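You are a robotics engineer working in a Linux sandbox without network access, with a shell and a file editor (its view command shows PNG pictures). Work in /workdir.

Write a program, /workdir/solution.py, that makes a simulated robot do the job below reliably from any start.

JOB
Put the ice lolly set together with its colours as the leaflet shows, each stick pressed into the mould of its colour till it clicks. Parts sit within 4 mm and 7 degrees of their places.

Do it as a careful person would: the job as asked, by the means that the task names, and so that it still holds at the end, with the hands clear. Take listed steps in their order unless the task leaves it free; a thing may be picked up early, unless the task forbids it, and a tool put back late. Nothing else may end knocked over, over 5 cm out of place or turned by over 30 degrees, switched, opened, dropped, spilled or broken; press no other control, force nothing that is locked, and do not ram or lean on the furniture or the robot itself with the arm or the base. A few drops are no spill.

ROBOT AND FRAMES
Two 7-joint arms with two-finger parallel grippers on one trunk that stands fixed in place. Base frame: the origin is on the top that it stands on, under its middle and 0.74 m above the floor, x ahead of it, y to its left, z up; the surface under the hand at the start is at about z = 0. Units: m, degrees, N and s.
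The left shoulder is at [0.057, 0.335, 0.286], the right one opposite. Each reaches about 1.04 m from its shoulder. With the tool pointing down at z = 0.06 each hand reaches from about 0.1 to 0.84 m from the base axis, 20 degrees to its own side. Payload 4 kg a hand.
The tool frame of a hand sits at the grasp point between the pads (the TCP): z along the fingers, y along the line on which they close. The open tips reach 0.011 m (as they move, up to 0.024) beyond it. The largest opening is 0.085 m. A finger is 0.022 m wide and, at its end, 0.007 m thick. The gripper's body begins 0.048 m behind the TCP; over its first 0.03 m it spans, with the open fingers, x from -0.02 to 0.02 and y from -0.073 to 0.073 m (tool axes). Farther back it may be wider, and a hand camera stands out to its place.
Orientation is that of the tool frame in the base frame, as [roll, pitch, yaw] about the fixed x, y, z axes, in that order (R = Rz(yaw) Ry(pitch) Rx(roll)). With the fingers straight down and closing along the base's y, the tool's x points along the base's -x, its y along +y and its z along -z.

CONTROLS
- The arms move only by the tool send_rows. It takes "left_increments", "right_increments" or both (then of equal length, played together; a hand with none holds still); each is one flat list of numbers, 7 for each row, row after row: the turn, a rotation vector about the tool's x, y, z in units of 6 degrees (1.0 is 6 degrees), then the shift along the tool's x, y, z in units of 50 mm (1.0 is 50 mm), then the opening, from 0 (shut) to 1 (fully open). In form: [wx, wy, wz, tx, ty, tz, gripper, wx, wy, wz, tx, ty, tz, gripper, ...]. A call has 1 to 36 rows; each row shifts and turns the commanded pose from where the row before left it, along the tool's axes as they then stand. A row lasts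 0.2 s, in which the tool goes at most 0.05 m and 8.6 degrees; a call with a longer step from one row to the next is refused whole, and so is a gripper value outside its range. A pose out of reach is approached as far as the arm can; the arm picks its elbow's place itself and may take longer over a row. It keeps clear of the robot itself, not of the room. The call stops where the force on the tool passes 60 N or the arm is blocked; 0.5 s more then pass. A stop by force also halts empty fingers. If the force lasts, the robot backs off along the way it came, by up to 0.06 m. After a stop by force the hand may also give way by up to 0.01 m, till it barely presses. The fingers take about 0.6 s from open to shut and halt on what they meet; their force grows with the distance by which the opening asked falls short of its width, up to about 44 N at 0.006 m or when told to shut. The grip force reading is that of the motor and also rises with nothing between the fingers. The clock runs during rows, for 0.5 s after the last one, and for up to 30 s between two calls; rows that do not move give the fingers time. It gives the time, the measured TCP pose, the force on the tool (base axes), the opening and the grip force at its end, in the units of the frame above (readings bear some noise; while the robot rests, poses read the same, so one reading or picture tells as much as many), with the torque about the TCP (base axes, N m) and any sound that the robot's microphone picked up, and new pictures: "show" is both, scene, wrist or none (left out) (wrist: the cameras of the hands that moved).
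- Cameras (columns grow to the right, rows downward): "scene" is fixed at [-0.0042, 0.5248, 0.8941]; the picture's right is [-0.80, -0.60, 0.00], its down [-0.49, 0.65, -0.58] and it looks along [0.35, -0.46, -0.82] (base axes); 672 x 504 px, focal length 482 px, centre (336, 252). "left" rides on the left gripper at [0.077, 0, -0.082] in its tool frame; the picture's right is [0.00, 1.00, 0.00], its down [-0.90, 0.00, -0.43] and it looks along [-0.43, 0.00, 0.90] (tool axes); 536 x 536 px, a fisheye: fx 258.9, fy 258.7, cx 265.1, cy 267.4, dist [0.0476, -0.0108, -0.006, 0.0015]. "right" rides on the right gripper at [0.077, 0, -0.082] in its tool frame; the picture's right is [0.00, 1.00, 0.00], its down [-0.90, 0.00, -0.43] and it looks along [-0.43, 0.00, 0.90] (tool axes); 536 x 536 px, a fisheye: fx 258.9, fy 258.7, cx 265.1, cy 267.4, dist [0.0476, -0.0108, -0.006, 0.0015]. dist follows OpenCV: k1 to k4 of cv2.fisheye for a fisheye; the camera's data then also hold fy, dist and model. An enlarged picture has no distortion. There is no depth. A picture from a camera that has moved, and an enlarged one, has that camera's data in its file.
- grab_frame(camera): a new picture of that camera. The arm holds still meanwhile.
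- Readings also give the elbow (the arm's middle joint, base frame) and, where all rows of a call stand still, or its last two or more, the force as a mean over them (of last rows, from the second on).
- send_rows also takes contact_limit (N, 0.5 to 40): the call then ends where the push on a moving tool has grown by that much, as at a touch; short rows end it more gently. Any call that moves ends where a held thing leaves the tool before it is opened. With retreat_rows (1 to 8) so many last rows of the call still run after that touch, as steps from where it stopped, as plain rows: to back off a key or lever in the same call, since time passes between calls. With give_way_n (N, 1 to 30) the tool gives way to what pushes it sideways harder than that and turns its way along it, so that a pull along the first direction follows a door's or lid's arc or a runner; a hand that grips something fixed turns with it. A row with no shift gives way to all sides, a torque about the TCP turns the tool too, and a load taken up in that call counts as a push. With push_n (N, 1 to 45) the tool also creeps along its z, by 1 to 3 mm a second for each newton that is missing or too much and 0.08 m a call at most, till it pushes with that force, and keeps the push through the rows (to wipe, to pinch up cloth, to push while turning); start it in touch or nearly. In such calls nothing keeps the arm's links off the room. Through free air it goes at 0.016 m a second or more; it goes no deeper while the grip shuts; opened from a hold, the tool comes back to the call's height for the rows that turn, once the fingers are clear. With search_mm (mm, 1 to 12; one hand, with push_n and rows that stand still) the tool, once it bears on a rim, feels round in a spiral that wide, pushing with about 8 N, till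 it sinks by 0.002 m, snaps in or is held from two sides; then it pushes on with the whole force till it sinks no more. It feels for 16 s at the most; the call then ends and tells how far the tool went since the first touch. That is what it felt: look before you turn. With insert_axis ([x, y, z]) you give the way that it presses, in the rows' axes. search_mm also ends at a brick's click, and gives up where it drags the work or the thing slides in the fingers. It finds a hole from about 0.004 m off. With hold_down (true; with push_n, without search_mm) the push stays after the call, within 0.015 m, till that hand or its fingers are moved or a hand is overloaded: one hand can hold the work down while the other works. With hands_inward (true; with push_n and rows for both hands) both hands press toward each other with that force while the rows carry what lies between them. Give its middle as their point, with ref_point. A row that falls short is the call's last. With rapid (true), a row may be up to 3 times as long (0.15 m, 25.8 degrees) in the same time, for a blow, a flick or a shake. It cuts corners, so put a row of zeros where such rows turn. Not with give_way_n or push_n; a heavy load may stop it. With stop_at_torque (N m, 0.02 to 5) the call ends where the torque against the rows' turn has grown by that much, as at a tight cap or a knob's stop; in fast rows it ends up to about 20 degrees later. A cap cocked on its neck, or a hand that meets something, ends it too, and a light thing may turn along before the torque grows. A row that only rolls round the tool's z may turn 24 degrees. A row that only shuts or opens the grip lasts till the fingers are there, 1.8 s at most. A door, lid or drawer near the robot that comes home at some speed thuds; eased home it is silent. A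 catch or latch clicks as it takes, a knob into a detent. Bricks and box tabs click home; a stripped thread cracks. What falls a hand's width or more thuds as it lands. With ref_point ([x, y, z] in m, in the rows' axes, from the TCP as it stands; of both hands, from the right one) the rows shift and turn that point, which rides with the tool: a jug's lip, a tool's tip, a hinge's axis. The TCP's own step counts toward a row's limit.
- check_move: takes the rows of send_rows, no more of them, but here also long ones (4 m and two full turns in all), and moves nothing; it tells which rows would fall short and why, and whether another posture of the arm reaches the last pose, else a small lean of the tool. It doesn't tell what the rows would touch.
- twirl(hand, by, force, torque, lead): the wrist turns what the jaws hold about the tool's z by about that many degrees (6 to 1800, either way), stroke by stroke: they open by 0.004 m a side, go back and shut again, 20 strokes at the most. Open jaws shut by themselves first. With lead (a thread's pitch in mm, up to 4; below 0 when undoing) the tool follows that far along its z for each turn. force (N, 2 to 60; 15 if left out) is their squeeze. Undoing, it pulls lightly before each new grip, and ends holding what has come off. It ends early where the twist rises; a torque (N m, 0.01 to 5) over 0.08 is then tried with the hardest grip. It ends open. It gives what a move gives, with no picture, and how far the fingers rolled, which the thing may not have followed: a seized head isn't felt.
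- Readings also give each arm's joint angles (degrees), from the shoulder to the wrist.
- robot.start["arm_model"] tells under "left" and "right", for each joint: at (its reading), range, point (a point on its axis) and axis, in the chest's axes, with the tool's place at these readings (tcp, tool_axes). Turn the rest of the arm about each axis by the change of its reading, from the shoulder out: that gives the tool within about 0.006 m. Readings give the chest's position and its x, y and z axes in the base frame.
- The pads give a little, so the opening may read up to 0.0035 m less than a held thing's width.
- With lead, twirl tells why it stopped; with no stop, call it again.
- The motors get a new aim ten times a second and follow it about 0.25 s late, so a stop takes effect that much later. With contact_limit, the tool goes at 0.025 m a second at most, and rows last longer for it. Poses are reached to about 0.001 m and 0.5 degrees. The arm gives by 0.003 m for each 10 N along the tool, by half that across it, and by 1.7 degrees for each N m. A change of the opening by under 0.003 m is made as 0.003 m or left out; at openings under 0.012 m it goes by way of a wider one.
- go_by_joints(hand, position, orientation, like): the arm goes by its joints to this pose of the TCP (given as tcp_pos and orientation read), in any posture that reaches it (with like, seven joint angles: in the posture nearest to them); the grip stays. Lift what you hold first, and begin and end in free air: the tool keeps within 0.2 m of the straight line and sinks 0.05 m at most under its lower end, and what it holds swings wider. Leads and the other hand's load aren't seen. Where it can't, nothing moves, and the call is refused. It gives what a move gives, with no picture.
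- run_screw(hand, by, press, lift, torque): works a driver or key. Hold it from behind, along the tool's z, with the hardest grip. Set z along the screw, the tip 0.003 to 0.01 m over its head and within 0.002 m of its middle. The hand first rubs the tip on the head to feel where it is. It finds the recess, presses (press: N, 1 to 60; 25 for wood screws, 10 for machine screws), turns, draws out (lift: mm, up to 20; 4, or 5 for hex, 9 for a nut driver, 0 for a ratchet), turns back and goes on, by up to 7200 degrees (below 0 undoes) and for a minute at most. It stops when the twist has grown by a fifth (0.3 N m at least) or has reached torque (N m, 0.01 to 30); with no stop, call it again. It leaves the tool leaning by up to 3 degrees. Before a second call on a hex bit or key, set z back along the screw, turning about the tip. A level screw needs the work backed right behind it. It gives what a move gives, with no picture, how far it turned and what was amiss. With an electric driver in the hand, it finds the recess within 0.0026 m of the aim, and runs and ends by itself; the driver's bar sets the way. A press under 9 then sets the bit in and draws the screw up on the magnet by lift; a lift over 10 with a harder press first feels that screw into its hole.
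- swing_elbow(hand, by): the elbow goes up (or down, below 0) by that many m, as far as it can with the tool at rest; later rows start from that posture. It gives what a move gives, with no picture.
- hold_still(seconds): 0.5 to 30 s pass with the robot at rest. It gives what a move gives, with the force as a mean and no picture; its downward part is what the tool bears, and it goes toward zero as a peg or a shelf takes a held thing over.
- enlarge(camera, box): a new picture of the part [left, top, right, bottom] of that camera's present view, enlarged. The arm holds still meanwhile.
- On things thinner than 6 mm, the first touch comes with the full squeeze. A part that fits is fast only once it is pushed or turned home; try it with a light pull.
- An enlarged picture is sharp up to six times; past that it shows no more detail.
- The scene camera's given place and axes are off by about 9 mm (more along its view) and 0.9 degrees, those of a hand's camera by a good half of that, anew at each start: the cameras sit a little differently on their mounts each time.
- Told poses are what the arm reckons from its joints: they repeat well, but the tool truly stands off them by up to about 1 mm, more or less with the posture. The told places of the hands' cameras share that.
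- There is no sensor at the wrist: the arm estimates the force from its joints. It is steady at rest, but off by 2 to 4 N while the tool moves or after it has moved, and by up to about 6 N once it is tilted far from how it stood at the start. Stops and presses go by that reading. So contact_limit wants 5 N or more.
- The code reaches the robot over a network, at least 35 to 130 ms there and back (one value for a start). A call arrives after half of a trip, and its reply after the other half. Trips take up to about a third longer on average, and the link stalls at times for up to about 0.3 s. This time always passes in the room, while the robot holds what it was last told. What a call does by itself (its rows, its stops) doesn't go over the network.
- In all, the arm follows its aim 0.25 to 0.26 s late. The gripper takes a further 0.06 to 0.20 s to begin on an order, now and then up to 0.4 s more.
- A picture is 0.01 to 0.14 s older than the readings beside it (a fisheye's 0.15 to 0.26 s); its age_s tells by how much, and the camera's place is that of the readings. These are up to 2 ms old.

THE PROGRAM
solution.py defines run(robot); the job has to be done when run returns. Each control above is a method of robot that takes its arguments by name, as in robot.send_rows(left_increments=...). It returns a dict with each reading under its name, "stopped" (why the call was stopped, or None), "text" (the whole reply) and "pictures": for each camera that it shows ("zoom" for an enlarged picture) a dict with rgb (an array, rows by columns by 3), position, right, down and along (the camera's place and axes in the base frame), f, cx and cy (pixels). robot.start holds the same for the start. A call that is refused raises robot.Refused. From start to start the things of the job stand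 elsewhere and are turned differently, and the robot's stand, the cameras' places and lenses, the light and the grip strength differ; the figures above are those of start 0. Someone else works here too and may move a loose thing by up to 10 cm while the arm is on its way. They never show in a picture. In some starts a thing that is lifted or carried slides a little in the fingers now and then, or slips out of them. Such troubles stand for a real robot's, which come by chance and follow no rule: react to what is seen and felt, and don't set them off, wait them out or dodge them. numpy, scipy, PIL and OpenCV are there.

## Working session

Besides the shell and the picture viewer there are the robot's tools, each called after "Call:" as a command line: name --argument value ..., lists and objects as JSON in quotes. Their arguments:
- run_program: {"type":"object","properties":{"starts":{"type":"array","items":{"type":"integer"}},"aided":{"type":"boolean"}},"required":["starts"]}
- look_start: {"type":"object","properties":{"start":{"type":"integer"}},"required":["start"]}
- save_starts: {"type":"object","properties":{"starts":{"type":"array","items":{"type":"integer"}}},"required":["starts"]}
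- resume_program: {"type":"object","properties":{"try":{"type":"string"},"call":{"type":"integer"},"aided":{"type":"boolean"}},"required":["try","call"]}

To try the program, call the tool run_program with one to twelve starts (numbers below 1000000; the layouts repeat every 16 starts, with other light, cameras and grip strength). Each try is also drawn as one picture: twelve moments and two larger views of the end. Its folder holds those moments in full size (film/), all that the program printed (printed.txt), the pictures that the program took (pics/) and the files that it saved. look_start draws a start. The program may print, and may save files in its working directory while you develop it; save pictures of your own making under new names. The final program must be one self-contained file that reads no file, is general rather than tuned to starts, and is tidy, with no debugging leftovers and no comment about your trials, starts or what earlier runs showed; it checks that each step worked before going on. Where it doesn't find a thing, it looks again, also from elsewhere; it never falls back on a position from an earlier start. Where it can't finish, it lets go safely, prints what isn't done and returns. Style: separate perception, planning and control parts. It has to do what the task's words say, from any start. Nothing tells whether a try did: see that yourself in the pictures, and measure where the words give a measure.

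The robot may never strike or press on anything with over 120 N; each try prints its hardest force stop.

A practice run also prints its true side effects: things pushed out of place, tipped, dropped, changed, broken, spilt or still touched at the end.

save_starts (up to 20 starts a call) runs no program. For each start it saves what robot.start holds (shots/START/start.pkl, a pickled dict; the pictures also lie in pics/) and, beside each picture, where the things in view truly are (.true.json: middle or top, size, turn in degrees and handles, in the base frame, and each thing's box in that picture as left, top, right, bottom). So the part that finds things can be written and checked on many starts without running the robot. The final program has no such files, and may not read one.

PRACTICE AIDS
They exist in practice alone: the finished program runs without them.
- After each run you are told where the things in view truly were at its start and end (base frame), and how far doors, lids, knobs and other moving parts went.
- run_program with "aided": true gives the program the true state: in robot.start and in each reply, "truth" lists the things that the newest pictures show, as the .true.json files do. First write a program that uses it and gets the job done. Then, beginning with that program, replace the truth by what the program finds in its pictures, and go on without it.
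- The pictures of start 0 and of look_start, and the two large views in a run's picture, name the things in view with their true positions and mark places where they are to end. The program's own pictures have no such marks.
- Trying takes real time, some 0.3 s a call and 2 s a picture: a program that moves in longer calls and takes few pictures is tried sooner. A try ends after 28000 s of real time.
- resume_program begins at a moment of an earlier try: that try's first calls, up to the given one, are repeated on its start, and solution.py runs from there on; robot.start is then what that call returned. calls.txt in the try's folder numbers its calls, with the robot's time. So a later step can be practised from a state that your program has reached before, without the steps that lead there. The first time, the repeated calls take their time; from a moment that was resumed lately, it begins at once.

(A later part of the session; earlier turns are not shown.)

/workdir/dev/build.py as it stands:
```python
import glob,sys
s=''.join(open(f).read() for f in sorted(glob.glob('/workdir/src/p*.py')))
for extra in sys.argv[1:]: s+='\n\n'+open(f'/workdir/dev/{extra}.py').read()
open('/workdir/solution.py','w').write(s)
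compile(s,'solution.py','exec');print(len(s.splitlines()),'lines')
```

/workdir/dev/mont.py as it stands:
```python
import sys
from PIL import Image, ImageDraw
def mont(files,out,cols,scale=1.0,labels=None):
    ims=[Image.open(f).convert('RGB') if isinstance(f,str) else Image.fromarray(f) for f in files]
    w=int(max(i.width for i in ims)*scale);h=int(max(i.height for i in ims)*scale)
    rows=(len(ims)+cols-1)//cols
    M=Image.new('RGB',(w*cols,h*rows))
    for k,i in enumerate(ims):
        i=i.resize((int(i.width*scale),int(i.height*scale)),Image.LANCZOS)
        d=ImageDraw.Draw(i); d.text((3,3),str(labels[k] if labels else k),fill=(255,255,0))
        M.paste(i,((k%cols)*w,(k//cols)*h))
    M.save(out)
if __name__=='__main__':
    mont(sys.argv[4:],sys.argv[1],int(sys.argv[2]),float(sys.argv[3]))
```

Call:
run_program --starts '[0,1,2,3,4,5,6,7]' --aided true

```text
start 0: the program ran to its end; ended at 95 s after 31 calls; force stops 0; side effects: none; picture: runs/009_start0/film.png
truly, at the start (base frame, m): lolly stand base middle [0.321, 0.125, 0.008], turned -105.0 degrees; stand end middle [0.471, 0.056, 0.028], turned -3.0 degrees; stand end middle [0.471, 0.185, 0.028], turned 16.0 degrees; mould rack middle [0.32, -0.218, 0.014], turned -92.0 degrees; red lolly mould middle [0.274, 0.368, 0.04], turned -70.0 degrees; orange lolly mould middle [0.383, 0.509, 0.04], turned 22.0 degrees; yellow lolly mould middle [0.289, 0.492, 0.04], turned -119.0 degrees; green lolly mould middle [0.537, 0.265, 0.04], turned -167.0 degrees; blue lolly mould middle [0.467, 0.476, 0.04], turned -29.0 degrees; purple lolly mould middle [0.402, 0.385, 0.04], turned -117.0 degrees; red lolly stick middle [0.585, 0.101, 0.018], turned -147.0 degrees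; orange lolly stick middle [0.205, -0.151, 0.018], turned -54.0 degrees; yellow lolly stick middle [0.443, -0.35, 0.018], turned -126.0 degrees; green lolly stick middle [0.504, -0.05, 0.018], turned -124.0 degrees; blue lolly stick middle [0.594, -0.303, 0.018], turned -159.0 degrees; purple lolly stick middle [0.591, -0.151, 0.018], turned 67.0 degrees
truly, at the end (base frame, m): lolly stand base middle [0.321, 0.125, 0.008], turned -105.0 degrees; stand end middle [0.471, 0.056, 0.028], turned -3.0 degrees; stand end middle [0.471, 0.185, 0.028], turned 16.0 degrees; mould rack middle [0.32, -0.218, 0.014], turned -92.0 degrees; red lolly mould middle [0.274, 0.368, 0.04], turned -70.0 degrees; orange lolly mould middle [0.383, 0.509, 0.04], turned 22.0 degrees; yellow lolly mould middle [0.289, 0.492, 0.04], turned -119.0 degrees; green lolly mould middle [0.537, 0.265, 0.04], turned -167.0 degrees; blue lolly mould middle [0.467, 0.476, 0.04], turned -29.0 degrees; purple lolly mould middle [0.402, 0.385, 0.04], turned -117.0 degrees; red lolly stick middle [0.585, 0.101, 0.018], turned -147.0 degrees; orange lolly stick middle [0.205, -0.151, 0.018], turned -54.0 degrees; yellow lolly stick middle [0.443, -0.35, 0.018], turned -126.0 degrees; green lolly stick middle [0.504, -0.05, 0.018], turned -124.0 degrees; blue lolly stick middle [0.594, -0.303, 0.018], turned -159.0 degrees; purple lolly stick middle [0.591, -0.151, 0.018], turned 67.0 degrees
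left [0.36 0.33 0.4 ] [-0. -2.  0. 91.  0. 91.  0.] True 10.5 [-16.2  -1.5 -15.3  90.9  -0.3  90.6   1.1]
right [ 0.47 -0.24  0.37] [  12.   15.   -0.   78.   -0.   88. -120.] True 24.3 [  14.9   14.6    3.7   78.    -1.    87.6 -118.9]
right [0.45 0.02 0.37] [ 42.  30.  -0.  54.  -0.  95. -40.] True 29.2 [ 41.6  30.3  -0.6  54.1   0.5  95.8 -40.1]
right [ 0.25 -0.22  0.36] [ 30. -13.  -0. 108.   0.  85.  40.] True 34.0 [ 29.4 -12.7  -0.4 107.5   0.   85.4  40.1]
right [0.22 0.02 0.33] [ 65.  10.  -0.  91.   0.  79. 120.] True 38.9 [ 61.4  10.6  -4.5  90.5   0.7  78.9 119.6]
right [ 0.36 -0.06  0.22] [ 42.  18.  -0. 102.   0.  60.  60.] True 42.7 [ 43.   17.9   1.8 102.1  -0.9  59.8  61.1]
right [0.3 0.  0.2] [ 54.  20.  -0. 103.  -0.  57. -90.] True 51.1 [ 5.370e+01  2.000e+01 -1.000e-01  1.031e+02  0.000e+00  5.680e+01
 -8.990e+01]
right [ 0.36 -0.33  0.4 ] [ 0. -2. -0. 91. -0. 91. -0.] True 56.5 [ 9.  -2.3  9.1 91.6  0.1 90.7  0. ]
left [0.47 0.24 0.37] [ 12.  15.  -0.  78.   0.  88. 120.] True 63.3 [  9.8  14.7  -3.1  77.8   0.6  87.6 119.6]
left [ 0.45 -0.02  0.37] [42. 30.  0. 54.  0. 95. 40.] True 68.2 [41.8 30.3 -0.2 54.2  0.3 95.6 40.2]
left [0.25 0.22 0.36] [ 30. -13.   0. 108.  -0.  85. -40.] True 73.0 [ 30.9 -13.1   0.8 107.9   0.2  84.9 -39.9]
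left [ 0.22 -0.02  0.33] [  65.   10.    0.   91.   -0.   79. -120.] True 77.9 [  64.7   10.5   -0.9   90.6    0.3   78.9 -119.9]
left [0.36 0.06 0.22] [ 42.  18.   0. 102.  -0.  60. -60.] True 81.7 [ 4.140e+01  1.830e+01 -2.000e-01  1.014e+02 -1.000e-01  6.050e+01
 -5.980e+01]
left [0.3 0.  0.2] [ 54.  20.  -0. 103.   0.  57.  90.] True 90.0 [ 51.7  20.1  -3.  103.    1.5  56.9  88.5]
left [0.36 0.33 0.4 ] [-0. -2.  0. 91.  0. 91.  0.] True 95.4 [12.8 -2.5 12.4 91.9  0.5 90.4 -0.4]

start 1: the program ran to its end; ended at 95 s after 31 calls; force stops 0; side effects: none; picture: runs/009_start1/film.png
truly, at the start (base frame, m): lolly stand base middle [0.36, 0.243, 0.008], turned -4.0 degrees; stand end middle [0.315, 0.374, 0.028], turned -58.0 degrees; stand end middle [0.497, 0.096, 0.028], turned 53.0 degrees; mould rack middle [0.154, -0.061, 0.014], turned -84.0 degrees; red lolly mould middle [0.577, 0.553, 0.04], turned -163.0 degrees; orange lolly mould middle [0.455, 0.522, 0.04], turned 113.0 degrees; yellow lolly mould middle [0.194, 0.472, 0.04], turned 112.0 degrees; green lolly mould middle [0.325, 0.505, 0.04], turned -53.0 degrees; blue lolly mould middle [0.54, 0.342, 0.04], turned 5.0 degrees; purple lolly mould middle [0.354, 0.566, 0.04], turned 12.0 degrees; red lolly stick middle [0.326, 0.101, 0.018], turned 61.0 degrees; orange lolly stick middle [0.278, -0.205, 0.018], turned -176.0 degrees; yellow lolly stick middle [0.463, 0.029, 0.018], turned 114.0 degrees; green lolly stick middle [0.305, 0.003, 0.018], turned -179.0 degrees; blue lolly stick middle [0.585, -0.16, 0.018], turned 102.0 degrees; purple lolly stick middle [0.358, -0.14, 0.018], turned 174.0 degrees
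truly, at the end (base frame, m): lolly stand base middle [0.36, 0.243, 0.008], turned -4.0 degrees; stand end middle [0.315, 0.374, 0.028], turned -58.0 degrees; stand end middle [0.497, 0.096, 0.028], turned 53.0 degrees; mould rack middle [0.154, -0.061, 0.014], turned -84.0 degrees; red lolly mould middle [0.577, 0.553, 0.04], turned -163.0 degrees; orange lolly mould middle [0.455, 0.522, 0.04], turned 113.0 degrees; yellow lolly mould middle [0.194, 0.472, 0.04], turned 112.0 degrees; green lolly mould middle [0.325, 0.505, 0.04], turned -53.0 degrees; blue lolly mould middle [0.54, 0.342, 0.04], turned 5.0 degrees; purple lolly mould middle [0.354, 0.566, 0.04], turned 12.0 degrees; red lolly stick middle [0.326, 0.101, 0.018], turned 61.0 degrees; orange lolly stick middle [0.278, -0.205, 0.018], turned -176.0 degrees; yellow lolly stick middle [0.463, 0.029, 0.018], turned 114.0 degrees; green lolly stick middle [0.305, 0.003, 0.018], turned -179.0 degrees; blue lolly stick middle [0.585, -0.16, 0.018], turned 102.0 degrees; purple lolly stick middle [0.358, -0.14, 0.018], turned 174.0 degrees
left [0.36 0.33 0.4 ] [-0. -2.  0. 91.  0. 91.  0.] True 10.5 [10.  -2.2  9.9 91.6  0.3 90.7 -0.2]
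right [ 0.47 -0.24  0.37] [  12.   15.   -0.   78.   -0.   88. -120.] True 23.8 [  14.6   14.4    3.3   78.    -1.    87.4 -118.6]
right [0.45 0.02 0.37] [ 42.  30.  -0.  54.  -0.  95. -40.] True 28.6 [ 41.   30.4  -1.3  54.    0.4  95.8 -40.3]
right [ 0.25 -0.22  0.36] [ 30. -13.  -0. 108.   0.  85.  40.] True 33.5 [ 30.6 -13.1   0.7 107.8   0.2  85.1  39.9]
right [0.22 0.02 0.33] [ 65.  10.  -0.  91.   0.  79. 120.] True 38.3 [ 62.3  10.7  -3.4  90.3   0.5  79.2 119.7]
right [ 0.36 -0.06  0.22] [ 42.  18.   0. 102.   0.  60.  60.] True 42.2 [ 42.5  18.2   1.2 101.5  -0.7  60.5  61. ]
right [0.3 0.  0.2] [ 54.  20.  -0. 103.  -0.  57. -90.] True 50.6 [ 54.6  20.    1.2 103.   -0.6  56.9 -89.1]
right [ 0.36 -0.33  0.4 ] [ 0. -2. -0. 91. -0. 91. -0.] True 56.0 [12.4 -2.2 12.1 91.6  0.4 90.7 -0.5]
left [0.47 0.24 0.37] [ 12.  15.   0.  78.   0.  88. 120.] True 62.8 [ 11.1  14.6  -1.6  77.9   0.5  87.6 119.6]
left [ 0.45 -0.02  0.37] [42. 30. -0. 54.  0. 95. 40.] True 67.7 [42.2 30.2  0.9 54.4 -0.5 95.5 40.6]
left [0.25 0.22 0.36] [ 30. -13.   0. 108.  -0.  85. -40.] True 72.5 [ 28.1 -13.   -1.  107.7  -0.4  85.2 -39.2]
left [ 0.22 -0.02  0.33] [  65.   10.    0.   91.   -0.   79. -120.] True 77.4 [  62.8   10.7   -2.8   90.3    0.4   79.2 -120.3]
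left [0.36 0.06 0.22] [ 42.  18.   0. 102.  -0.  60. -60.] True 81.3 [ 40.1  18.2  -2.2 101.6   0.7  60.3 -60.4]
left [0.3 0.  0.2] [ 54.  20.   0. 103.   0.  57.  90.] True 89.7 [ 51.7  20.1  -2.4 102.9   0.7  56.9  89.5]
left [0.36 0.33 0.4 ] [-0. -2.  0. 91.  0. 91.  0.] True 95.1 [11.  -2.5 10.7 91.9  0.4 90.3 -0.1]

start 2: the program ran to its end; ended at 97 s after 31 calls; force stops 0; side effects: none; picture: runs/009_start2/film.png
truly, at the start (base frame, m): lolly stand base middle [0.311, 0.02, 0.008], turned -90.0 degrees; stand end middle [0.339, 0.327, 0.028], turned 132.0 degrees; stand end middle [0.537, 0.043, 0.028], turned 52.0 degrees; mould rack middle [0.254, -0.257, 0.014], turned 18.0 degrees; red lolly mould middle [0.156, 0.092, 0.04], turned 117.0 degrees; orange lolly mould middle [0.424, 0.367, 0.04], turned -5.0 degrees; yellow lolly mould middle [0.462, 0.091, 0.04], turned 99.0 degrees; green lolly mould middle [0.556, 0.15, 0.04], turned 142.0 degrees; blue lolly mould middle [0.59, -0.068, 0.04], turned -89.0 degrees; purple lolly mould middle [0.453, 0.313, 0.04], turned 81.0 degrees; red lolly stick middle [0.571, -0.278, 0.018], turned 130.0 degrees; orange lolly stick middle [0.593, -0.385, 0.018], turned -41.0 degrees; yellow lolly stick middle [0.58, -0.163, 0.018], turned -166.0 degrees; green lolly stick middle [0.437, -0.06, 0.018], turned -139.0 degrees; blue lolly stick middle [0.394, -0.407, 0.018], turned 124.0 degrees; purple lolly stick middle [0.441, -0.255, 0.052], turned -90.0 degrees
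truly, at the end (base frame, m): lolly stand base middle [0.311, 0.02, 0.008], turned -90.0 degrees; stand end middle [0.339, 0.327, 0.028], turned 132.0 degrees; stand end middle [0.537, 0.043, 0.028], turned 52.0 degrees; mould rack middle [0.254, -0.257, 0.014], turned 18.0 degrees; red lolly mould middle [0.156, 0.092, 0.04], turned 117.0 degrees; orange lolly mould middle [0.424, 0.367, 0.04], turned -5.0 degrees; yellow lolly mould middle [0.462, 0.091, 0.04], turned 99.0 degrees; green lolly mould middle [0.556, 0.15, 0.04], turned 142.0 degrees; blue lolly mould middle [0.59, -0.068, 0.04], turned -89.0 degrees; purple lolly mould middle [0.453, 0.313, 0.04], turned 81.0 degrees; red lolly stick middle [0.571, -0.278, 0.018], turned 130.0 degrees; orange lolly stick middle [0.593, -0.385, 0.018], turned -41.0 degrees; yellow lolly stick middle [0.58, -0.163, 0.018], turned -166.0 degrees; green lolly stick middle [0.437, -0.06, 0.018], turned -139.0 degrees; blue lolly stick middle [0.394, -0.407, 0.018], turned 124.0 degrees; purple lolly stick middle [0.441, -0.255, 0.052], turned -90.0 degrees
left [0.36 0.33 0.4 ] [-0. -2.  0. 91.  0. 91.  0.] True 10.2 [-6.6 -1.8 -5.8 91.2 -0.3 90.6  0.7]
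right [ 0.47 -0.24  0.37] [  12.   15.   -0.   78.   -0.   88. -120.] True 24.3 [  11.8   14.7   -0.4   77.9    0.    87.6 -119.6]
right [0.45 0.02 0.37] [ 42.  30.   0.  54.  -0.  95. -40.] True 29.3 [ 41.5  30.1  -0.7  54.5   0.4  95.4 -40.1]
right [ 0.25 -0.22  0.36] [ 30. -13.  -0. 108.   0.  85.  40.] True 34.3 [ 3.070e+01 -1.310e+01  9.000e-01  1.079e+02  1.000e-01  8.500e+01
  4.010e+01]
right [0.22 0.02 0.33] [ 65.  10.   0.  91.   0.  79. 120.] True 39.2 [ 61.8  10.6  -4.2  90.5   0.8  79.  119.2]
right [ 0.36 -0.06  0.22] [ 42.  18.  -0. 102.   0.  60.  60.] True 43.2 [ 42.8  18.3   1.5 101.5  -0.6  60.5  60.8]
right [0.3 0.  0.2] [ 54.  20.   0. 103.  -0.  57. -90.] True 51.7 [ 54.4  20.    0.8 103.2  -0.4  56.7 -89.2]
right [ 0.36 -0.33  0.4 ] [ 0. -2. -0. 91. -0. 91. -0.] True 57.2 [10.  -2.2  9.9 91.7  0.3 90.7 -0.2]
left [0.47 0.24 0.37] [ 12.  15.  -0.  78.   0.  88. 120.] True 64.2 [ 10.9  14.7  -1.6  77.7   0.3  87.7 119.9]
left [ 0.45 -0.02  0.37] [42. 30. -0. 54.  0. 95. 40.] True 69.2 [41.1 30.2 -1.4 54.4  0.9 95.4 39.8]
left [0.25 0.22 0.36] [ 30. -13.   0. 108.  -0.  85. -40.] True 74.1 [ 27.7 -12.9  -1.4 107.7  -0.4  85.2 -39.2]
left [ 0.22 -0.02  0.33] [  65.   10.    0.   91.   -0.   79. -120.] True 79.1 [  64.3   10.6   -1.2   90.4    0.3   79.2 -120. ]
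left [0.36 0.06 0.22] [ 42.  18.  -0. 102.  -0.  60. -60.] True 83.1 [ 4.120e+01  1.820e+01 -6.000e-01  1.016e+02  1.000e-01  6.040e+01
 -6.020e+01]
left [0.3 0.  0.2] [ 54.  20.   0. 103.   0.  57.  90.] True 91.6 [ 51.7  20.2  -2.7 102.8   1.   57.   89. ]
left [0.36 0.33 0.4 ] [-0. -2.  0. 91.  0. 91.  0.] True 97.1 [13.5 -2.5 13.2 91.8  0.4 90.5 -0.4]

start 3: the program ran to its end; ended at 95 s after 31 calls; force stops 0; side effects: none; picture: runs/009_start3/film.png
truly, at the start (base frame, m): lolly stand base middle [0.319, 0.091, 0.008], turned -85.0 degrees; stand end middle [0.468, 0.206, 0.028], turned 122.0 degrees; stand end middle [0.47, 0.092, 0.028], turned 148.0 degrees; mould rack middle [0.266, -0.225, 0.014], turned 72.0 degrees; red lolly mould middle [0.249, 0.349, 0.04], turned -112.0 degrees; orange lolly mould middle [0.461, 0.354, 0.04], turned 180.0 degrees; yellow lolly mould middle [0.473, -0.006, 0.04], turned -30.0 degrees; green lolly mould middle [0.528, 0.394, 0.04], turned 22.0 degrees; blue lolly mould middle [0.367, 0.305, 0.04], turned -3.0 degrees; purple lolly mould middle [0.399, 0.42, 0.04], turned 45.0 degrees; red lolly stick middle [0.418, -0.374, 0.018], turned -166.0 degrees; orange lolly stick middle [0.57, -0.085, 0.018], turned 174.0 degrees; yellow lolly stick middle [0.701, -0.214, 0.018], turned -90.0 degrees; green lolly stick middle [0.571, -0.227, 0.018], turned -20.0 degrees; blue lolly stick middle [0.531, -0.34, 0.018], turned 78.0 degrees; purple lolly stick middle [0.573, 0.151, 0.018], turned -151.0 degrees
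truly, at the end (base frame, m): lolly stand base middle [0.319, 0.091, 0.008], turned -85.0 degrees; stand end middle [0.468, 0.206, 0.028], turned 122.0 degrees; stand end middle [0.47, 0.092, 0.028], turned 148.0 degrees; mould rack middle [0.266, -0.225, 0.014], turned 72.0 degrees; red lolly mould middle [0.249, 0.349, 0.04], turned -112.0 degrees; orange lolly mould middle [0.461, 0.354, 0.04], turned 180.0 degrees; yellow lolly mould middle [0.473, -0.006, 0.04], turned -30.0 degrees; green lolly mould middle [0.528, 0.394, 0.04], turned 22.0 degrees; blue lolly mould middle [0.367, 0.305, 0.04], turned -3.0 degrees; purple lolly mould middle [0.399, 0.42, 0.04], turned 45.0 degrees; red lolly stick middle [0.418, -0.374, 0.018], turned -166.0 degrees; orange lolly stick middle [0.57, -0.085, 0.018], turned 174.0 degrees; yellow lolly stick middle [0.701, -0.214, 0.018], turned -90.0 degrees; green lolly stick middle [0.571, -0.227, 0.018], turned -20.0 degrees; blue lolly stick middle [0.531, -0.34, 0.018], turned 78.0 degrees; purple lolly stick middle [0.573, 0.151, 0.018], turned -151.0 degrees
left [0.36 0.33 0.4 ] [-0. -2.  0. 91.  0. 91.  0.] True 10.2 [-13.6  -1.8 -12.7  91.1  -0.3  90.5   0.9]
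right [ 0.47 -0.24  0.37] [  12.   15.   -0.   78.   -0.   88. -120.] True 24.2 [  14.6   14.7    3.2   77.8   -0.8   87.8 -118.9]
right [0.45 0.02 0.37] [ 42.  30.   0.  54.  -0.  95. -40.] True 29.0 [ 41.8  30.2  -0.2  54.2   0.3  95.6 -39.9]
right [ 0.25 -0.22  0.36] [ 30. -13.  -0. 108.   0.  85.  40.] True 33.9 [ 30.7 -13.    0.6 107.8   0.2  85.   40. ]
right [0.22 0.02 0.33] [ 65.  10.  -0.  91.   0.  79. 120.] True 38.7 [ 62.8  10.6  -3.3  90.4   0.8  79.1 119.4]
right [ 0.36 -0.06  0.22] [ 42.  18.  -0. 102.   0.  60.  60.] True 42.5 [ 43.4  18.2   2.3 101.5  -1.   60.5  61.1]
right [0.3 0.  0.2] [ 54.  20.   0. 103.  -0.  57. -90.] True 50.8 [ 54.2  20.    0.4 103.    0.   56.8 -89.8]
right [ 0.36 -0.33  0.4 ] [ 0. -2. -0. 91. -0. 91. -0.] True 56.2 [ 9.7 -2.4  9.5 91.8  0.4 90.5 -0.2]
left [0.47 0.24 0.37] [ 12.  15.   0.  78.   0.  88. 120.] True 63.0 [ 11.   14.6  -1.8  77.8   0.7  87.6 119.6]
left [ 0.45 -0.02  0.37] [42. 30.  0. 54.  0. 95. 40.] True 67.8 [42.3 30.2  0.9 54.4 -0.3 95.5 40.5]
left [0.25 0.22 0.36] [ 30. -13.   0. 108.  -0.  85. -40.] True 72.7 [ 29.8 -12.9   0.  107.8   0.   85.1 -39.8]
left [ 0.22 -0.02  0.33] [  65.   10.    0.   91.   -0.   79. -120.] True 77.6 [  61.9   10.6   -3.9   90.4    0.7   79.  -120.6]
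left [0.36 0.06 0.22] [ 42.  18.   0. 102.  -0.  60. -60.] True 81.5 [ 41.4  18.3  -0.5 101.5   0.   60.5 -60. ]
left [0.3 0.  0.2] [ 54.  20.   0. 103.   0.  57.  90.] True 89.8 [ 51.5  20.1  -3.2 102.9   1.4  56.9  88.8]
left [0.36 0.33 0.4 ] [-0. -2.  0. 91.  0. 91.  0.] True 95.1 [13.2 -2.5 12.9 91.8  0.4 90.6 -0.3]

start 4: the program ran to its end; ended at 96 s after 31 calls; force stops 0; side effects: none; picture: runs/009_start4/film.png
truly, at the start (base frame, m): lolly stand base middle [0.303, -0.083, 0.008], turned 177.0 degrees; stand end middle [0.494, 0.221, 0.028], turned -85.0 degrees; stand end middle [0.35, 0.191, 0.028], turned -37.0 degrees; mould rack middle [0.674, -0.126, 0.014], turned -115.0 degrees; red lolly mould middle [0.11, 0.056, 0.04], turned 169.0 degrees; orange lolly mould middle [0.086, 0.141, 0.04], turned 128.0 degrees; yellow lolly mould middle [0.235, 0.224, 0.04], turned 151.0 degrees; green lolly mould middle [0.193, 0.045, 0.04], turned -37.0 degrees; blue lolly mould middle [0.295, 0.106, 0.04], turned -175.0 degrees; purple lolly mould middle [0.047, 0.223, 0.04], turned -164.0 degrees; red lolly stick middle [0.664, 0.259, 0.018], turned 63.0 degrees; orange lolly stick middle [0.803, 0.083, 0.018], turned 170.0 degrees; yellow lolly stick middle [0.817, 0.146, 0.018], turned -135.0 degrees; green lolly stick middle [0.583, 0.149, 0.052], turned 0.0 degrees; blue lolly stick middle [0.431, 0.113, 0.018], turned -176.0 degrees; purple lolly stick middle [0.772, 0.244, 0.018], turned -49.0 degrees
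truly, at the end (base frame, m): lolly stand base middle [0.303, -0.083, 0.008], turned 177.0 degrees; stand end middle [0.494, 0.221, 0.028], turned -85.0 degrees; stand end middle [0.35, 0.191, 0.028], turned -37.0 degrees; mould rack middle [0.674, -0.126, 0.014], turned -115.0 degrees; red lolly mould middle [0.11, 0.056, 0.04], turned 169.0 degrees; orange lolly mould middle [0.086, 0.141, 0.04], turned 128.0 degrees; yellow lolly mould middle [0.235, 0.224, 0.04], turned 151.0 degrees; green lolly mould middle [0.193, 0.045, 0.04], turned -37.0 degrees; blue lolly mould middle [0.295, 0.106, 0.04], turned -175.0 degrees; purple lolly mould middle [0.047, 0.223, 0.04], turned -164.0 degrees; red lolly stick middle [0.664, 0.259, 0.018], turned 63.0 degrees; orange lolly stick middle [0.803, 0.083, 0.018], turned 170.0 degrees; yellow lolly stick middle [0.817, 0.146, 0.018], turned -135.0 degrees; green lolly stick middle [0.583, 0.149, 0.052], turned 0.0 degrees; blue lolly stick middle [0.431, 0.113, 0.018], turned -176.0 degrees; purple lolly stick middle [0.772, 0.244, 0.018], turned -49.0 degrees
left [0.36 0.33 0.4 ] [-0. -2.  0. 91.  0. 91.  0.] True 10.6 [-14.1  -1.8 -13.2  91.1  -0.4  90.5   0.8]
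right [ 0.47 -0.24  0.37] [  12.   15.   -0.   78.   -0.   88. -120.] True 24.3 [  13.2   14.6    1.4   77.8   -0.3   87.7 -119.4]
right [0.45 0.02 0.37] [ 42.  30.  -0.  54.  -0.  95. -40.] True 29.2 [ 40.8  30.2  -2.   54.4   0.9  95.5 -40.5]
right [ 0.25 -0.22  0.36] [ 30. -13.  -0. 108.   0.  85.  40.] True 34.1 [ 3.030e+01 -1.320e+01  4.000e-01  1.079e+02  1.000e-01  8.500e+01
  4.020e+01]
right [0.22 0.02 0.33] [ 65.  10.  -0.  91.   0.  79. 120.] True 38.9 [ 62.3  10.7  -3.7  90.4   0.9  79.1 119.1]
right [ 0.36 -0.06  0.22] [ 42.  18.  -0. 102.   0.  60.  60.] True 42.8 [ 41.9  18.2   0.5 101.6  -0.5  60.4  60.8]
right [0.3 0.  0.2] [ 54.  20.  -0. 103.  -0.  57. -90.] True 51.2 [ 54.4  20.    0.8 103.   -0.4  56.9 -89.1]
right [ 0.36 -0.33  0.4 ] [ 0. -2. -0. 91. -0. 91. -0.] True 56.6 [11.9 -2.4 11.2 91.8  0.7 90.5 -0.9]
left [0.47 0.24 0.37] [ 12.  15.  -0.  78.   0.  88. 120.] True 63.4 [  9.2  14.8  -4.   77.6   0.9  87.7 119.3]
left [ 0.45 -0.02  0.37] [42. 30. -0. 54.  0. 95. 40.] True 68.3 [41.5 30.1 -0.8 54.5  0.6 95.4 39.8]
left [0.25 0.22 0.36] [ 30. -13.   0. 108.  -0.  85. -40.] True 73.1 [ 28.1 -13.   -1.2 107.7  -0.2  85.  -39. ]
left [ 0.22 -0.02  0.33] [  65.   10.    0.   91.   -0.   79. -120.] True 78.0 [  61.8   10.5   -4.3   90.5    0.8   79.  -120.4]
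left [0.36 0.06 0.22] [ 42.  18.   0. 102.  -0.  60. -60.] True 81.9 [ 41.   18.4  -0.9 101.4   0.3  60.5 -60. ]
left [0.3 0.  0.2] [ 54.  20.  -0. 103.   0.  57.  90.] True 90.2 [ 52.2  20.1  -2.1 103.    1.   56.8  89.2]
left [0.36 0.33 0.4 ] [-0. -2.  0. 91.  0. 91.  0.] True 95.6 [10.4 -2.5 10.3 91.8  0.3 90.4  0. ]

start 5: the program ran to its end; ended at 98 s after 31 calls; force stops 0; side effects: none; picture: runs/009_start5/film.png
truly, at the start (base frame, m): lolly stand base middle [0.299, 0.196, 0.008], turned 6.0 degrees; stand end middle [0.49, 0.185, 0.028], turned 166.0 degrees; stand end middle [0.551, 0.32, 0.028], turned 55.0 degrees; mould rack middle [0.18, -0.106, 0.014], turned 121.0 degrees; red lolly mould middle [0.44, 0.472, 0.04], turned -164.0 degrees; orange lolly mould middle [0.277, 0.357, 0.04], turned 80.0 degrees; yellow lolly mould middle [0.383, 0.313, 0.04], turned 14.0 degrees; green lolly mould middle [0.465, 0.588, 0.04], turned -5.0 degrees; blue lolly mould middle [0.376, 0.406, 0.04], turned -26.0 degrees; purple lolly mould middle [0.563, 0.201, 0.04], turned -142.0 degrees; red lolly stick middle [0.519, -0.233, 0.018], turned -33.0 degrees; orange lolly stick middle [0.533, 0.064, 0.018], turned -74.0 degrees; yellow lolly stick middle [0.401, 0.061, 0.018], turned -147.0 degrees; green lolly stick middle [0.405, -0.043, 0.05], turned -91.0 degrees; blue lolly stick middle [0.615, -0.06, 0.018], turned 106.0 degrees; purple lolly stick middle [0.441, -0.105, 0.052], turned -90.0 degrees
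truly, at the end (base frame, m): lolly stand base middle [0.299, 0.196, 0.008], turned 6.0 degrees; stand end middle [0.49, 0.185, 0.028], turned 166.0 degrees; stand end middle [0.551, 0.32, 0.028], turned 55.0 degrees; mould rack middle [0.18, -0.106, 0.014], turned 121.0 degrees; red lolly mould middle [0.44, 0.472, 0.04], turned -164.0 degrees; orange lolly mould middle [0.277, 0.357, 0.04], turned 80.0 degrees; yellow lolly mould middle [0.383, 0.313, 0.04], turned 14.0 degrees; green lolly mould middle [0.465, 0.588, 0.04], turned -5.0 degrees; blue lolly mould middle [0.376, 0.406, 0.04], turned -26.0 degrees; purple lolly mould middle [0.563, 0.201, 0.04], turned -142.0 degrees; red lolly stick middle [0.519, -0.233, 0.018], turned -33.0 degrees; orange lolly stick middle [0.533, 0.064, 0.018], turned -74.0 degrees; yellow lolly stick middle [0.401, 0.061, 0.018], turned -147.0 degrees; green lolly stick middle [0.405, -0.043, 0.05], turned -91.0 degrees; blue lolly stick middle [0.615, -0.06, 0.018], turned 106.0 degrees; purple lolly stick middle [0.441, -0.105, 0.052], turned -90.0 degrees
left [0.36 0.33 0.4 ] [-0. -2.  0. 91.  0. 91.  0.] True 10.8 [ 1.7 -2.   2.2 91.4 -0.2 90.7  0.4]
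right [ 0.47 -0.24  0.37] [  12.   15.    0.   78.   -0.   88. -120.] True 24.5 [  13.6   14.5    1.9   78.    -0.5   87.6 -119.3]
right [0.45 0.02 0.37] [ 42.  30.  -0.  54.  -0.  95. -40.] True 29.5 [ 41.2  30.3  -1.3  54.1   0.7  95.7 -40.3]
right [ 0.25 -0.22  0.36] [ 30. -13.  -0. 108.   0.  85.  40.] True 34.5 [ 31.6 -13.    1.3 107.8   0.4  85.1  39.6]
right [0.22 0.02 0.33] [ 65.  10.  -0.  91.   0.  79. 120.] True 39.5 [ 62.   10.6  -4.2  90.4   1.   79.  119. ]
right [ 0.36 -0.06  0.22] [ 42.  18.  -0. 102.   0.  60.  60.] True 43.5 [ 42.3  18.    0.7 101.8  -0.3  60.1  60.5]
right [0.3 0.  0.2] [ 54.  20.  -0. 103.  -0.  57. -90.] True 52.0 [ 53.9  20.1   0.2 103.    0.   56.9 -89.8]
right [ 0.36 -0.33  0.4 ] [ 0. -2. -0. 91. -0. 91. -0.] True 57.5 [ 9.8 -2.1  9.5 91.4  0.4 90.8 -0.3]
left [0.47 0.24 0.37] [ 12.  15.   0.  78.   0.  88. 120.] True 64.5 [  9.6  14.6  -3.6  77.9   1.   87.6 119. ]
left [ 0.45 -0.02  0.37] [42. 30.  0. 54.  0. 95. 40.] True 69.5 [41.5 30.3 -0.6 54.1  0.4 95.7 39.9]
left [0.25 0.22 0.36] [ 30. -13.   0. 108.  -0.  85. -40.] True 74.5 [ 27.8 -13.1  -1.4 107.8  -0.3  85.  -39. ]
left [ 0.22 -0.02  0.33] [  65.   10.    0.   91.   -0.   79. -120.] True 79.6 [  62.6   10.6   -3.4   90.5    0.8   79.  -120.4]
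left [0.36 0.06 0.22] [ 42.  18.   0. 102.  -0.  60. -60.] True 83.6 [ 41.8  18.2  -0.3 101.6   0.4  60.3 -60.4]
left [0.3 0.  0.2] [ 54.  20.  -0. 103.   0.  57.  90.] True 92.1 [ 51.7  20.2  -2.8 102.9   1.2  57.   89. ]
left [0.36 0.33 0.4 ] [-0. -2.  0. 91.  0. 91.  0.] True 97.8 [10.8 -2.3 10.8 91.6  0.2 90.6 -0.2]

start 6: the program ran to its end; ended at 97 s after 31 calls; force stops 0; side effects: none; picture: runs/009_start6/film.png
truly, at the start (base frame, m): lolly stand base middle [0.399, -0.055, 0.008], turned 91.0 degrees; stand end middle [0.142, -0.027, 0.028], turned 33.0 degrees; stand end middle [0.231, -0.112, 0.028], turned -144.0 degrees; mould rack middle [0.569, -0.156, 0.014], turned -74.0 degrees; red lolly mould middle [0.184, 0.167, 0.04], turned 135.0 degrees; orange lolly mould middle [0.244, 0.039, 0.04], turned 95.0 degrees; yellow lolly mould middle [0.366, 0.188, 0.04], turned -128.0 degrees; green lolly mould middle [0.048, 0.15, 0.04], turned -166.0 degrees; blue lolly mould middle [0.186, 0.066, 0.04], turned 0.0 degrees; purple lolly mould middle [0.015, 0.206, 0.04], turned 166.0 degrees; red lolly stick middle [0.624, 0.228, 0.018], turned 84.0 degrees; orange lolly stick middle [0.691, 0.339, 0.018], turned -159.0 degrees; yellow lolly stick middle [0.34, 0.009, 0.023], turned 101.0 degrees; green lolly stick middle [0.468, 0.148, 0.018], turned -63.0 degrees; blue lolly stick middle [0.787, -0.146, 0.018], turned 115.0 degrees; purple lolly stick middle [0.799, 0.161, 0.018], turned -8.0 degrees
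truly, at the end (base frame, m): lolly stand base middle [0.399, -0.055, 0.008], turned 91.0 degrees; stand end middle [0.142, -0.027, 0.028], turned 33.0 degrees; stand end middle [0.231, -0.112, 0.028], turned -144.0 degrees; mould rack middle [0.569, -0.156, 0.014], turned -74.0 degrees; red lolly mould middle [0.184, 0.167, 0.04], turned 135.0 degrees; orange lolly mould middle [0.244, 0.039, 0.04], turned 95.0 degrees; yellow lolly mould middle [0.366, 0.188, 0.04], turned -128.0 degrees; green lolly mould middle [0.048, 0.15, 0.04], turned -166.0 degrees; blue lolly mould middle [0.186, 0.066, 0.04], turned 0.0 degrees; purple lolly mould middle [0.015, 0.206, 0.04], turned 166.0 degrees; red lolly stick middle [0.624, 0.228, 0.018], turned 84.0 degrees; orange lolly stick middle [0.691, 0.339, 0.018], turned -159.0 degrees; yellow lolly stick middle [0.34, 0.009, 0.023], turned 101.0 degrees; green lolly stick middle [0.468, 0.148, 0.018], turned -63.0 degrees; blue lolly stick middle [0.787, -0.146, 0.018], turned 115.0 degrees; purple lolly stick middle [0.799, 0.161, 0.018], turned -8.0 degrees
left [0.36 0.33 0.4 ] [-0. -2.  0. 91.  0. 91.  0.] True 10.8 [-13.8  -1.5 -12.9  90.9  -0.4  90.7   1.2]
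right [ 0.47 -0.24  0.37] [  12.   15.   -0.   78.   -0.   88. -120.] True 24.6 [  14.1   14.6    2.5   78.    -0.6   87.6 -119.3]
right [0.45 0.02 0.37] [ 42.  30.  -0.  54.  -0.  95. -40.] True 29.5 [ 41.5  30.3  -0.5  54.2   0.2  95.6 -39.9]
right [ 0.25 -0.22  0.36] [ 30. -13.  -0. 108.   0.  85.  40.] True 34.5 [ 3.020e+01 -1.290e+01  7.000e-01  1.078e+02 -1.000e-01  8.510e+01
  4.050e+01]
right [0.22 0.02 0.33] [ 65.  10.  -0.  91.   0.  79. 120.] True 39.4 [ 61.5  10.6  -4.7  90.5   0.9  78.9 119.3]
right [ 0.36 -0.06  0.22] [ 42.  18.  -0. 102.   0.  60.  60.] True 43.3 [ 42.2  18.2   0.5 101.6  -0.3  60.3  60.6]
right [0.3 0.  0.2] [ 54.  20.   0. 103.  -0.  57. -90.] True 51.7 [ 54.4  20.    1.1 103.   -0.5  56.9 -89.1]
right [ 0.36 -0.33  0.4 ] [ 0. -2. -0. 91. -0. 91. -0.] True 57.1 [11.6 -2.4 11.5 91.8  0.3 90.5 -0.5]
left [0.47 0.24 0.37] [ 12.  15.   0.  78.   0.  88. 120.] True 64.0 [ 10.5  14.6  -2.4  77.8   0.5  87.6 119.6]
left [ 0.45 -0.02  0.37] [42. 30.  0. 54.  0. 95. 40.] True 69.0 [42.  30.1  0.4 54.5 -0.2 95.4 40.4]
left [0.25 0.22 0.36] [ 30. -13.   0. 108.  -0.  85. -40.] True 73.8 [ 27.5 -13.   -1.8 107.8  -0.3  84.9 -39. ]
left [ 0.22 -0.02  0.33] [  65.   10.    0.   91.   -0.   79. -120.] True 78.8 [  62.6   10.6   -3.6   90.5    0.9   78.9 -120.7]
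left [0.36 0.06 0.22] [ 42.  18.  -0. 102.  -0.  60. -60.] True 82.7 [ 41.6  18.2  -0.5 101.6   0.3  60.3 -60.4]
left [0.3 0.  0.2] [ 54.  20.  -0. 103.   0.  57.  90.] True 91.2 [ 52.5  20.1  -1.8 102.9   0.9  56.9  89.1]
left [0.36 0.33 0.4 ] [-0. -2.  0. 91.  0. 91.  0.] True 96.5 [ 9.3 -2.4  9.3 91.8  0.2 90.5  0. ]

start 7: the program ran to its end; ended at 98 s after 31 calls; force stops 0; side effects: none; picture: runs/009_start7/film.png
truly, at the start (base frame, m): lolly stand base middle [0.252, 0.237, 0.008], turned -1.0 degrees; stand end middle [0.456, 0.27, 0.028], turned -29.0 degrees; stand end middle [0.304, 0.069, 0.028], turned 19.0 degrees; mould rack middle [0.197, -0.149, 0.014], turned -98.0 degrees; red lolly mould middle [0.319, 0.497, 0.04], turned 6.0 degrees; orange lolly mould middle [0.578, 0.376, 0.04], turned -6.0 degrees; yellow lolly mould middle [0.497, 0.373, 0.04], turned 155.0 degrees; green lolly mould middle [0.547, 0.557, 0.04], turned 115.0 degrees; blue lolly mould middle [0.282, 0.373, 0.04], turned -66.0 degrees; purple lolly mould middle [0.38, 0.395, 0.04], turned 97.0 degrees; red lolly stick middle [0.335, -0.21, 0.018], turned -92.0 degrees; orange lolly stick middle [0.551, 0.068, 0.018], turned 30.0 degrees; yellow lolly stick middle [0.385, -0.065, 0.018], turned -26.0 degrees; green lolly stick middle [0.594, -0.206, 0.018], turned -124.0 degrees; blue lolly stick middle [0.574, 0.186, 0.018], turned 172.0 degrees; purple lolly stick middle [0.403, 0.068, 0.018], turned -99.0 degrees
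truly, at the end (base frame, m): lolly stand base middle [0.252, 0.237, 0.008], turned -1.0 degrees; stand end middle [0.456, 0.27, 0.028], turned -29.0 degrees; stand end middle [0.304, 0.069, 0.028], turned 19.0 degrees; mould rack middle [0.197, -0.149, 0.014], turned -98.0 degrees; red lolly mould middle [0.319, 0.497, 0.04], turned 6.0 degrees; orange lolly mould middle [0.578, 0.376, 0.04], turned -6.0 degrees; yellow lolly mould middle [0.497, 0.373, 0.04], turned 155.0 degrees; green lolly mould middle [0.547, 0.557, 0.04], turned 115.0 degrees; blue lolly mould middle [0.282, 0.373, 0.04], turned -66.0 degrees; purple lolly mould middle [0.38, 0.395, 0.04], turned 97.0 degrees; red lolly stick middle [0.335, -0.21, 0.018], turned -92.0 degrees; orange lolly stick middle [0.551, 0.068, 0.018], turned 30.0 degrees; yellow lolly stick middle [0.385, -0.065, 0.018], turned -26.0 degrees; green lolly stick middle [0.594, -0.206, 0.018], turned -124.0 degrees; blue lolly stick middle [0.574, 0.186, 0.018], turned 172.0 degrees; purple lolly stick middle [0.403, 0.068, 0.018], turned -99.0 degrees
left [0.36 0.33 0.4 ] [-0. -2.  0. 91.  0. 91.  0.] True 11.0 [ 1.  -1.9  1.4 91.2 -0.2 90.7  0.2]
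right [ 0.47 -0.24  0.37] [  12.   15.   -0.   78.   -0.   88. -120.] True 24.5 [  14.1   14.6    2.6   77.9   -0.7   87.6 -119.2]
right [0.45 0.02 0.37] [ 42.  30.  -0.  54.  -0.  95. -40.] True 29.5 [ 41.7  30.2  -0.2  54.3   0.2  95.6 -39.8]
right [ 0.25 -0.22  0.36] [ 30. -13.  -0. 108.   0.  85.  40.] True 34.5 [ 2.950e+01 -1.280e+01 -2.000e-01  1.077e+02 -1.000e-01  8.520e+01
  4.040e+01]
right [0.22 0.02 0.33] [ 65.  10.  -0.  91.   0.  79. 120.] True 39.4 [ 62.2  10.6  -3.8  90.6   0.8  78.8 119.4]
right [ 0.36 -0.06  0.22] [ 42.  18.  -0. 102.   0.  60.  60.] True 43.4 [ 41.8  18.1   0.4 101.7  -0.4  60.2  60.9]
right [0.3 0.  0.2] [ 54.  20.  -0. 103.  -0.  57. -90.] True 51.9 [ 55.1  19.9   1.8 103.3  -0.8  56.6 -88.8]
right [ 0.36 -0.33  0.4 ] [ 0. -2. -0. 91. -0. 91. -0.] True 57.4 [13.8 -2.5 13.3 91.8  0.5 90.5 -0.3]
left [0.47 0.24 0.37] [ 12.  15.  -0.  78.   0.  88. 120.] True 64.4 [  9.3  14.7  -4.2  77.8   1.4  87.5 118.7]
left [ 0.45 -0.02  0.37] [42. 30.  0. 54.  0. 95. 40.] True 69.4 [41.2 30.3 -1.4 54.3  1.  95.5 39.6]
left [0.25 0.22 0.36] [ 30. -13.   0. 108.  -0.  85. -40.] True 74.3 [ 27.7 -13.   -1.5 107.8  -0.3  85.1 -38.8]
left [ 0.22 -0.02  0.33] [  65.   10.    0.   91.   -0.   79. -120.] True 79.4 [  62.1   10.6   -3.7   90.5    0.6   79.  -120.3]
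left [0.36 0.06 0.22] [ 42.  18.   0. 102.  -0.  60. -60.] True 83.4 [ 4.130e+01  1.820e+01 -5.000e-01  1.015e+02 -1.000e-01  6.040e+01
 -5.970e+01]
left [0.3 0.  0.2] [ 54.  20.  -0. 103.   0.  57.  90.] True 91.8 [ 52.7  20.1  -1.5 103.    0.8  56.8  89.3]
left [0.36 0.33 0.4 ] [-0. -2.  0. 91.  0. 91.  0.] True 97.3 [11.1 -2.3 11.1 91.6  0.3 90.6  0.1]
```

```bash
cd /workdir; sed -i "s/;print(h,s.pose.*$//" dev/x_survey.py; python3 dev/build.py x_survey
```

```text
1091 lines
```

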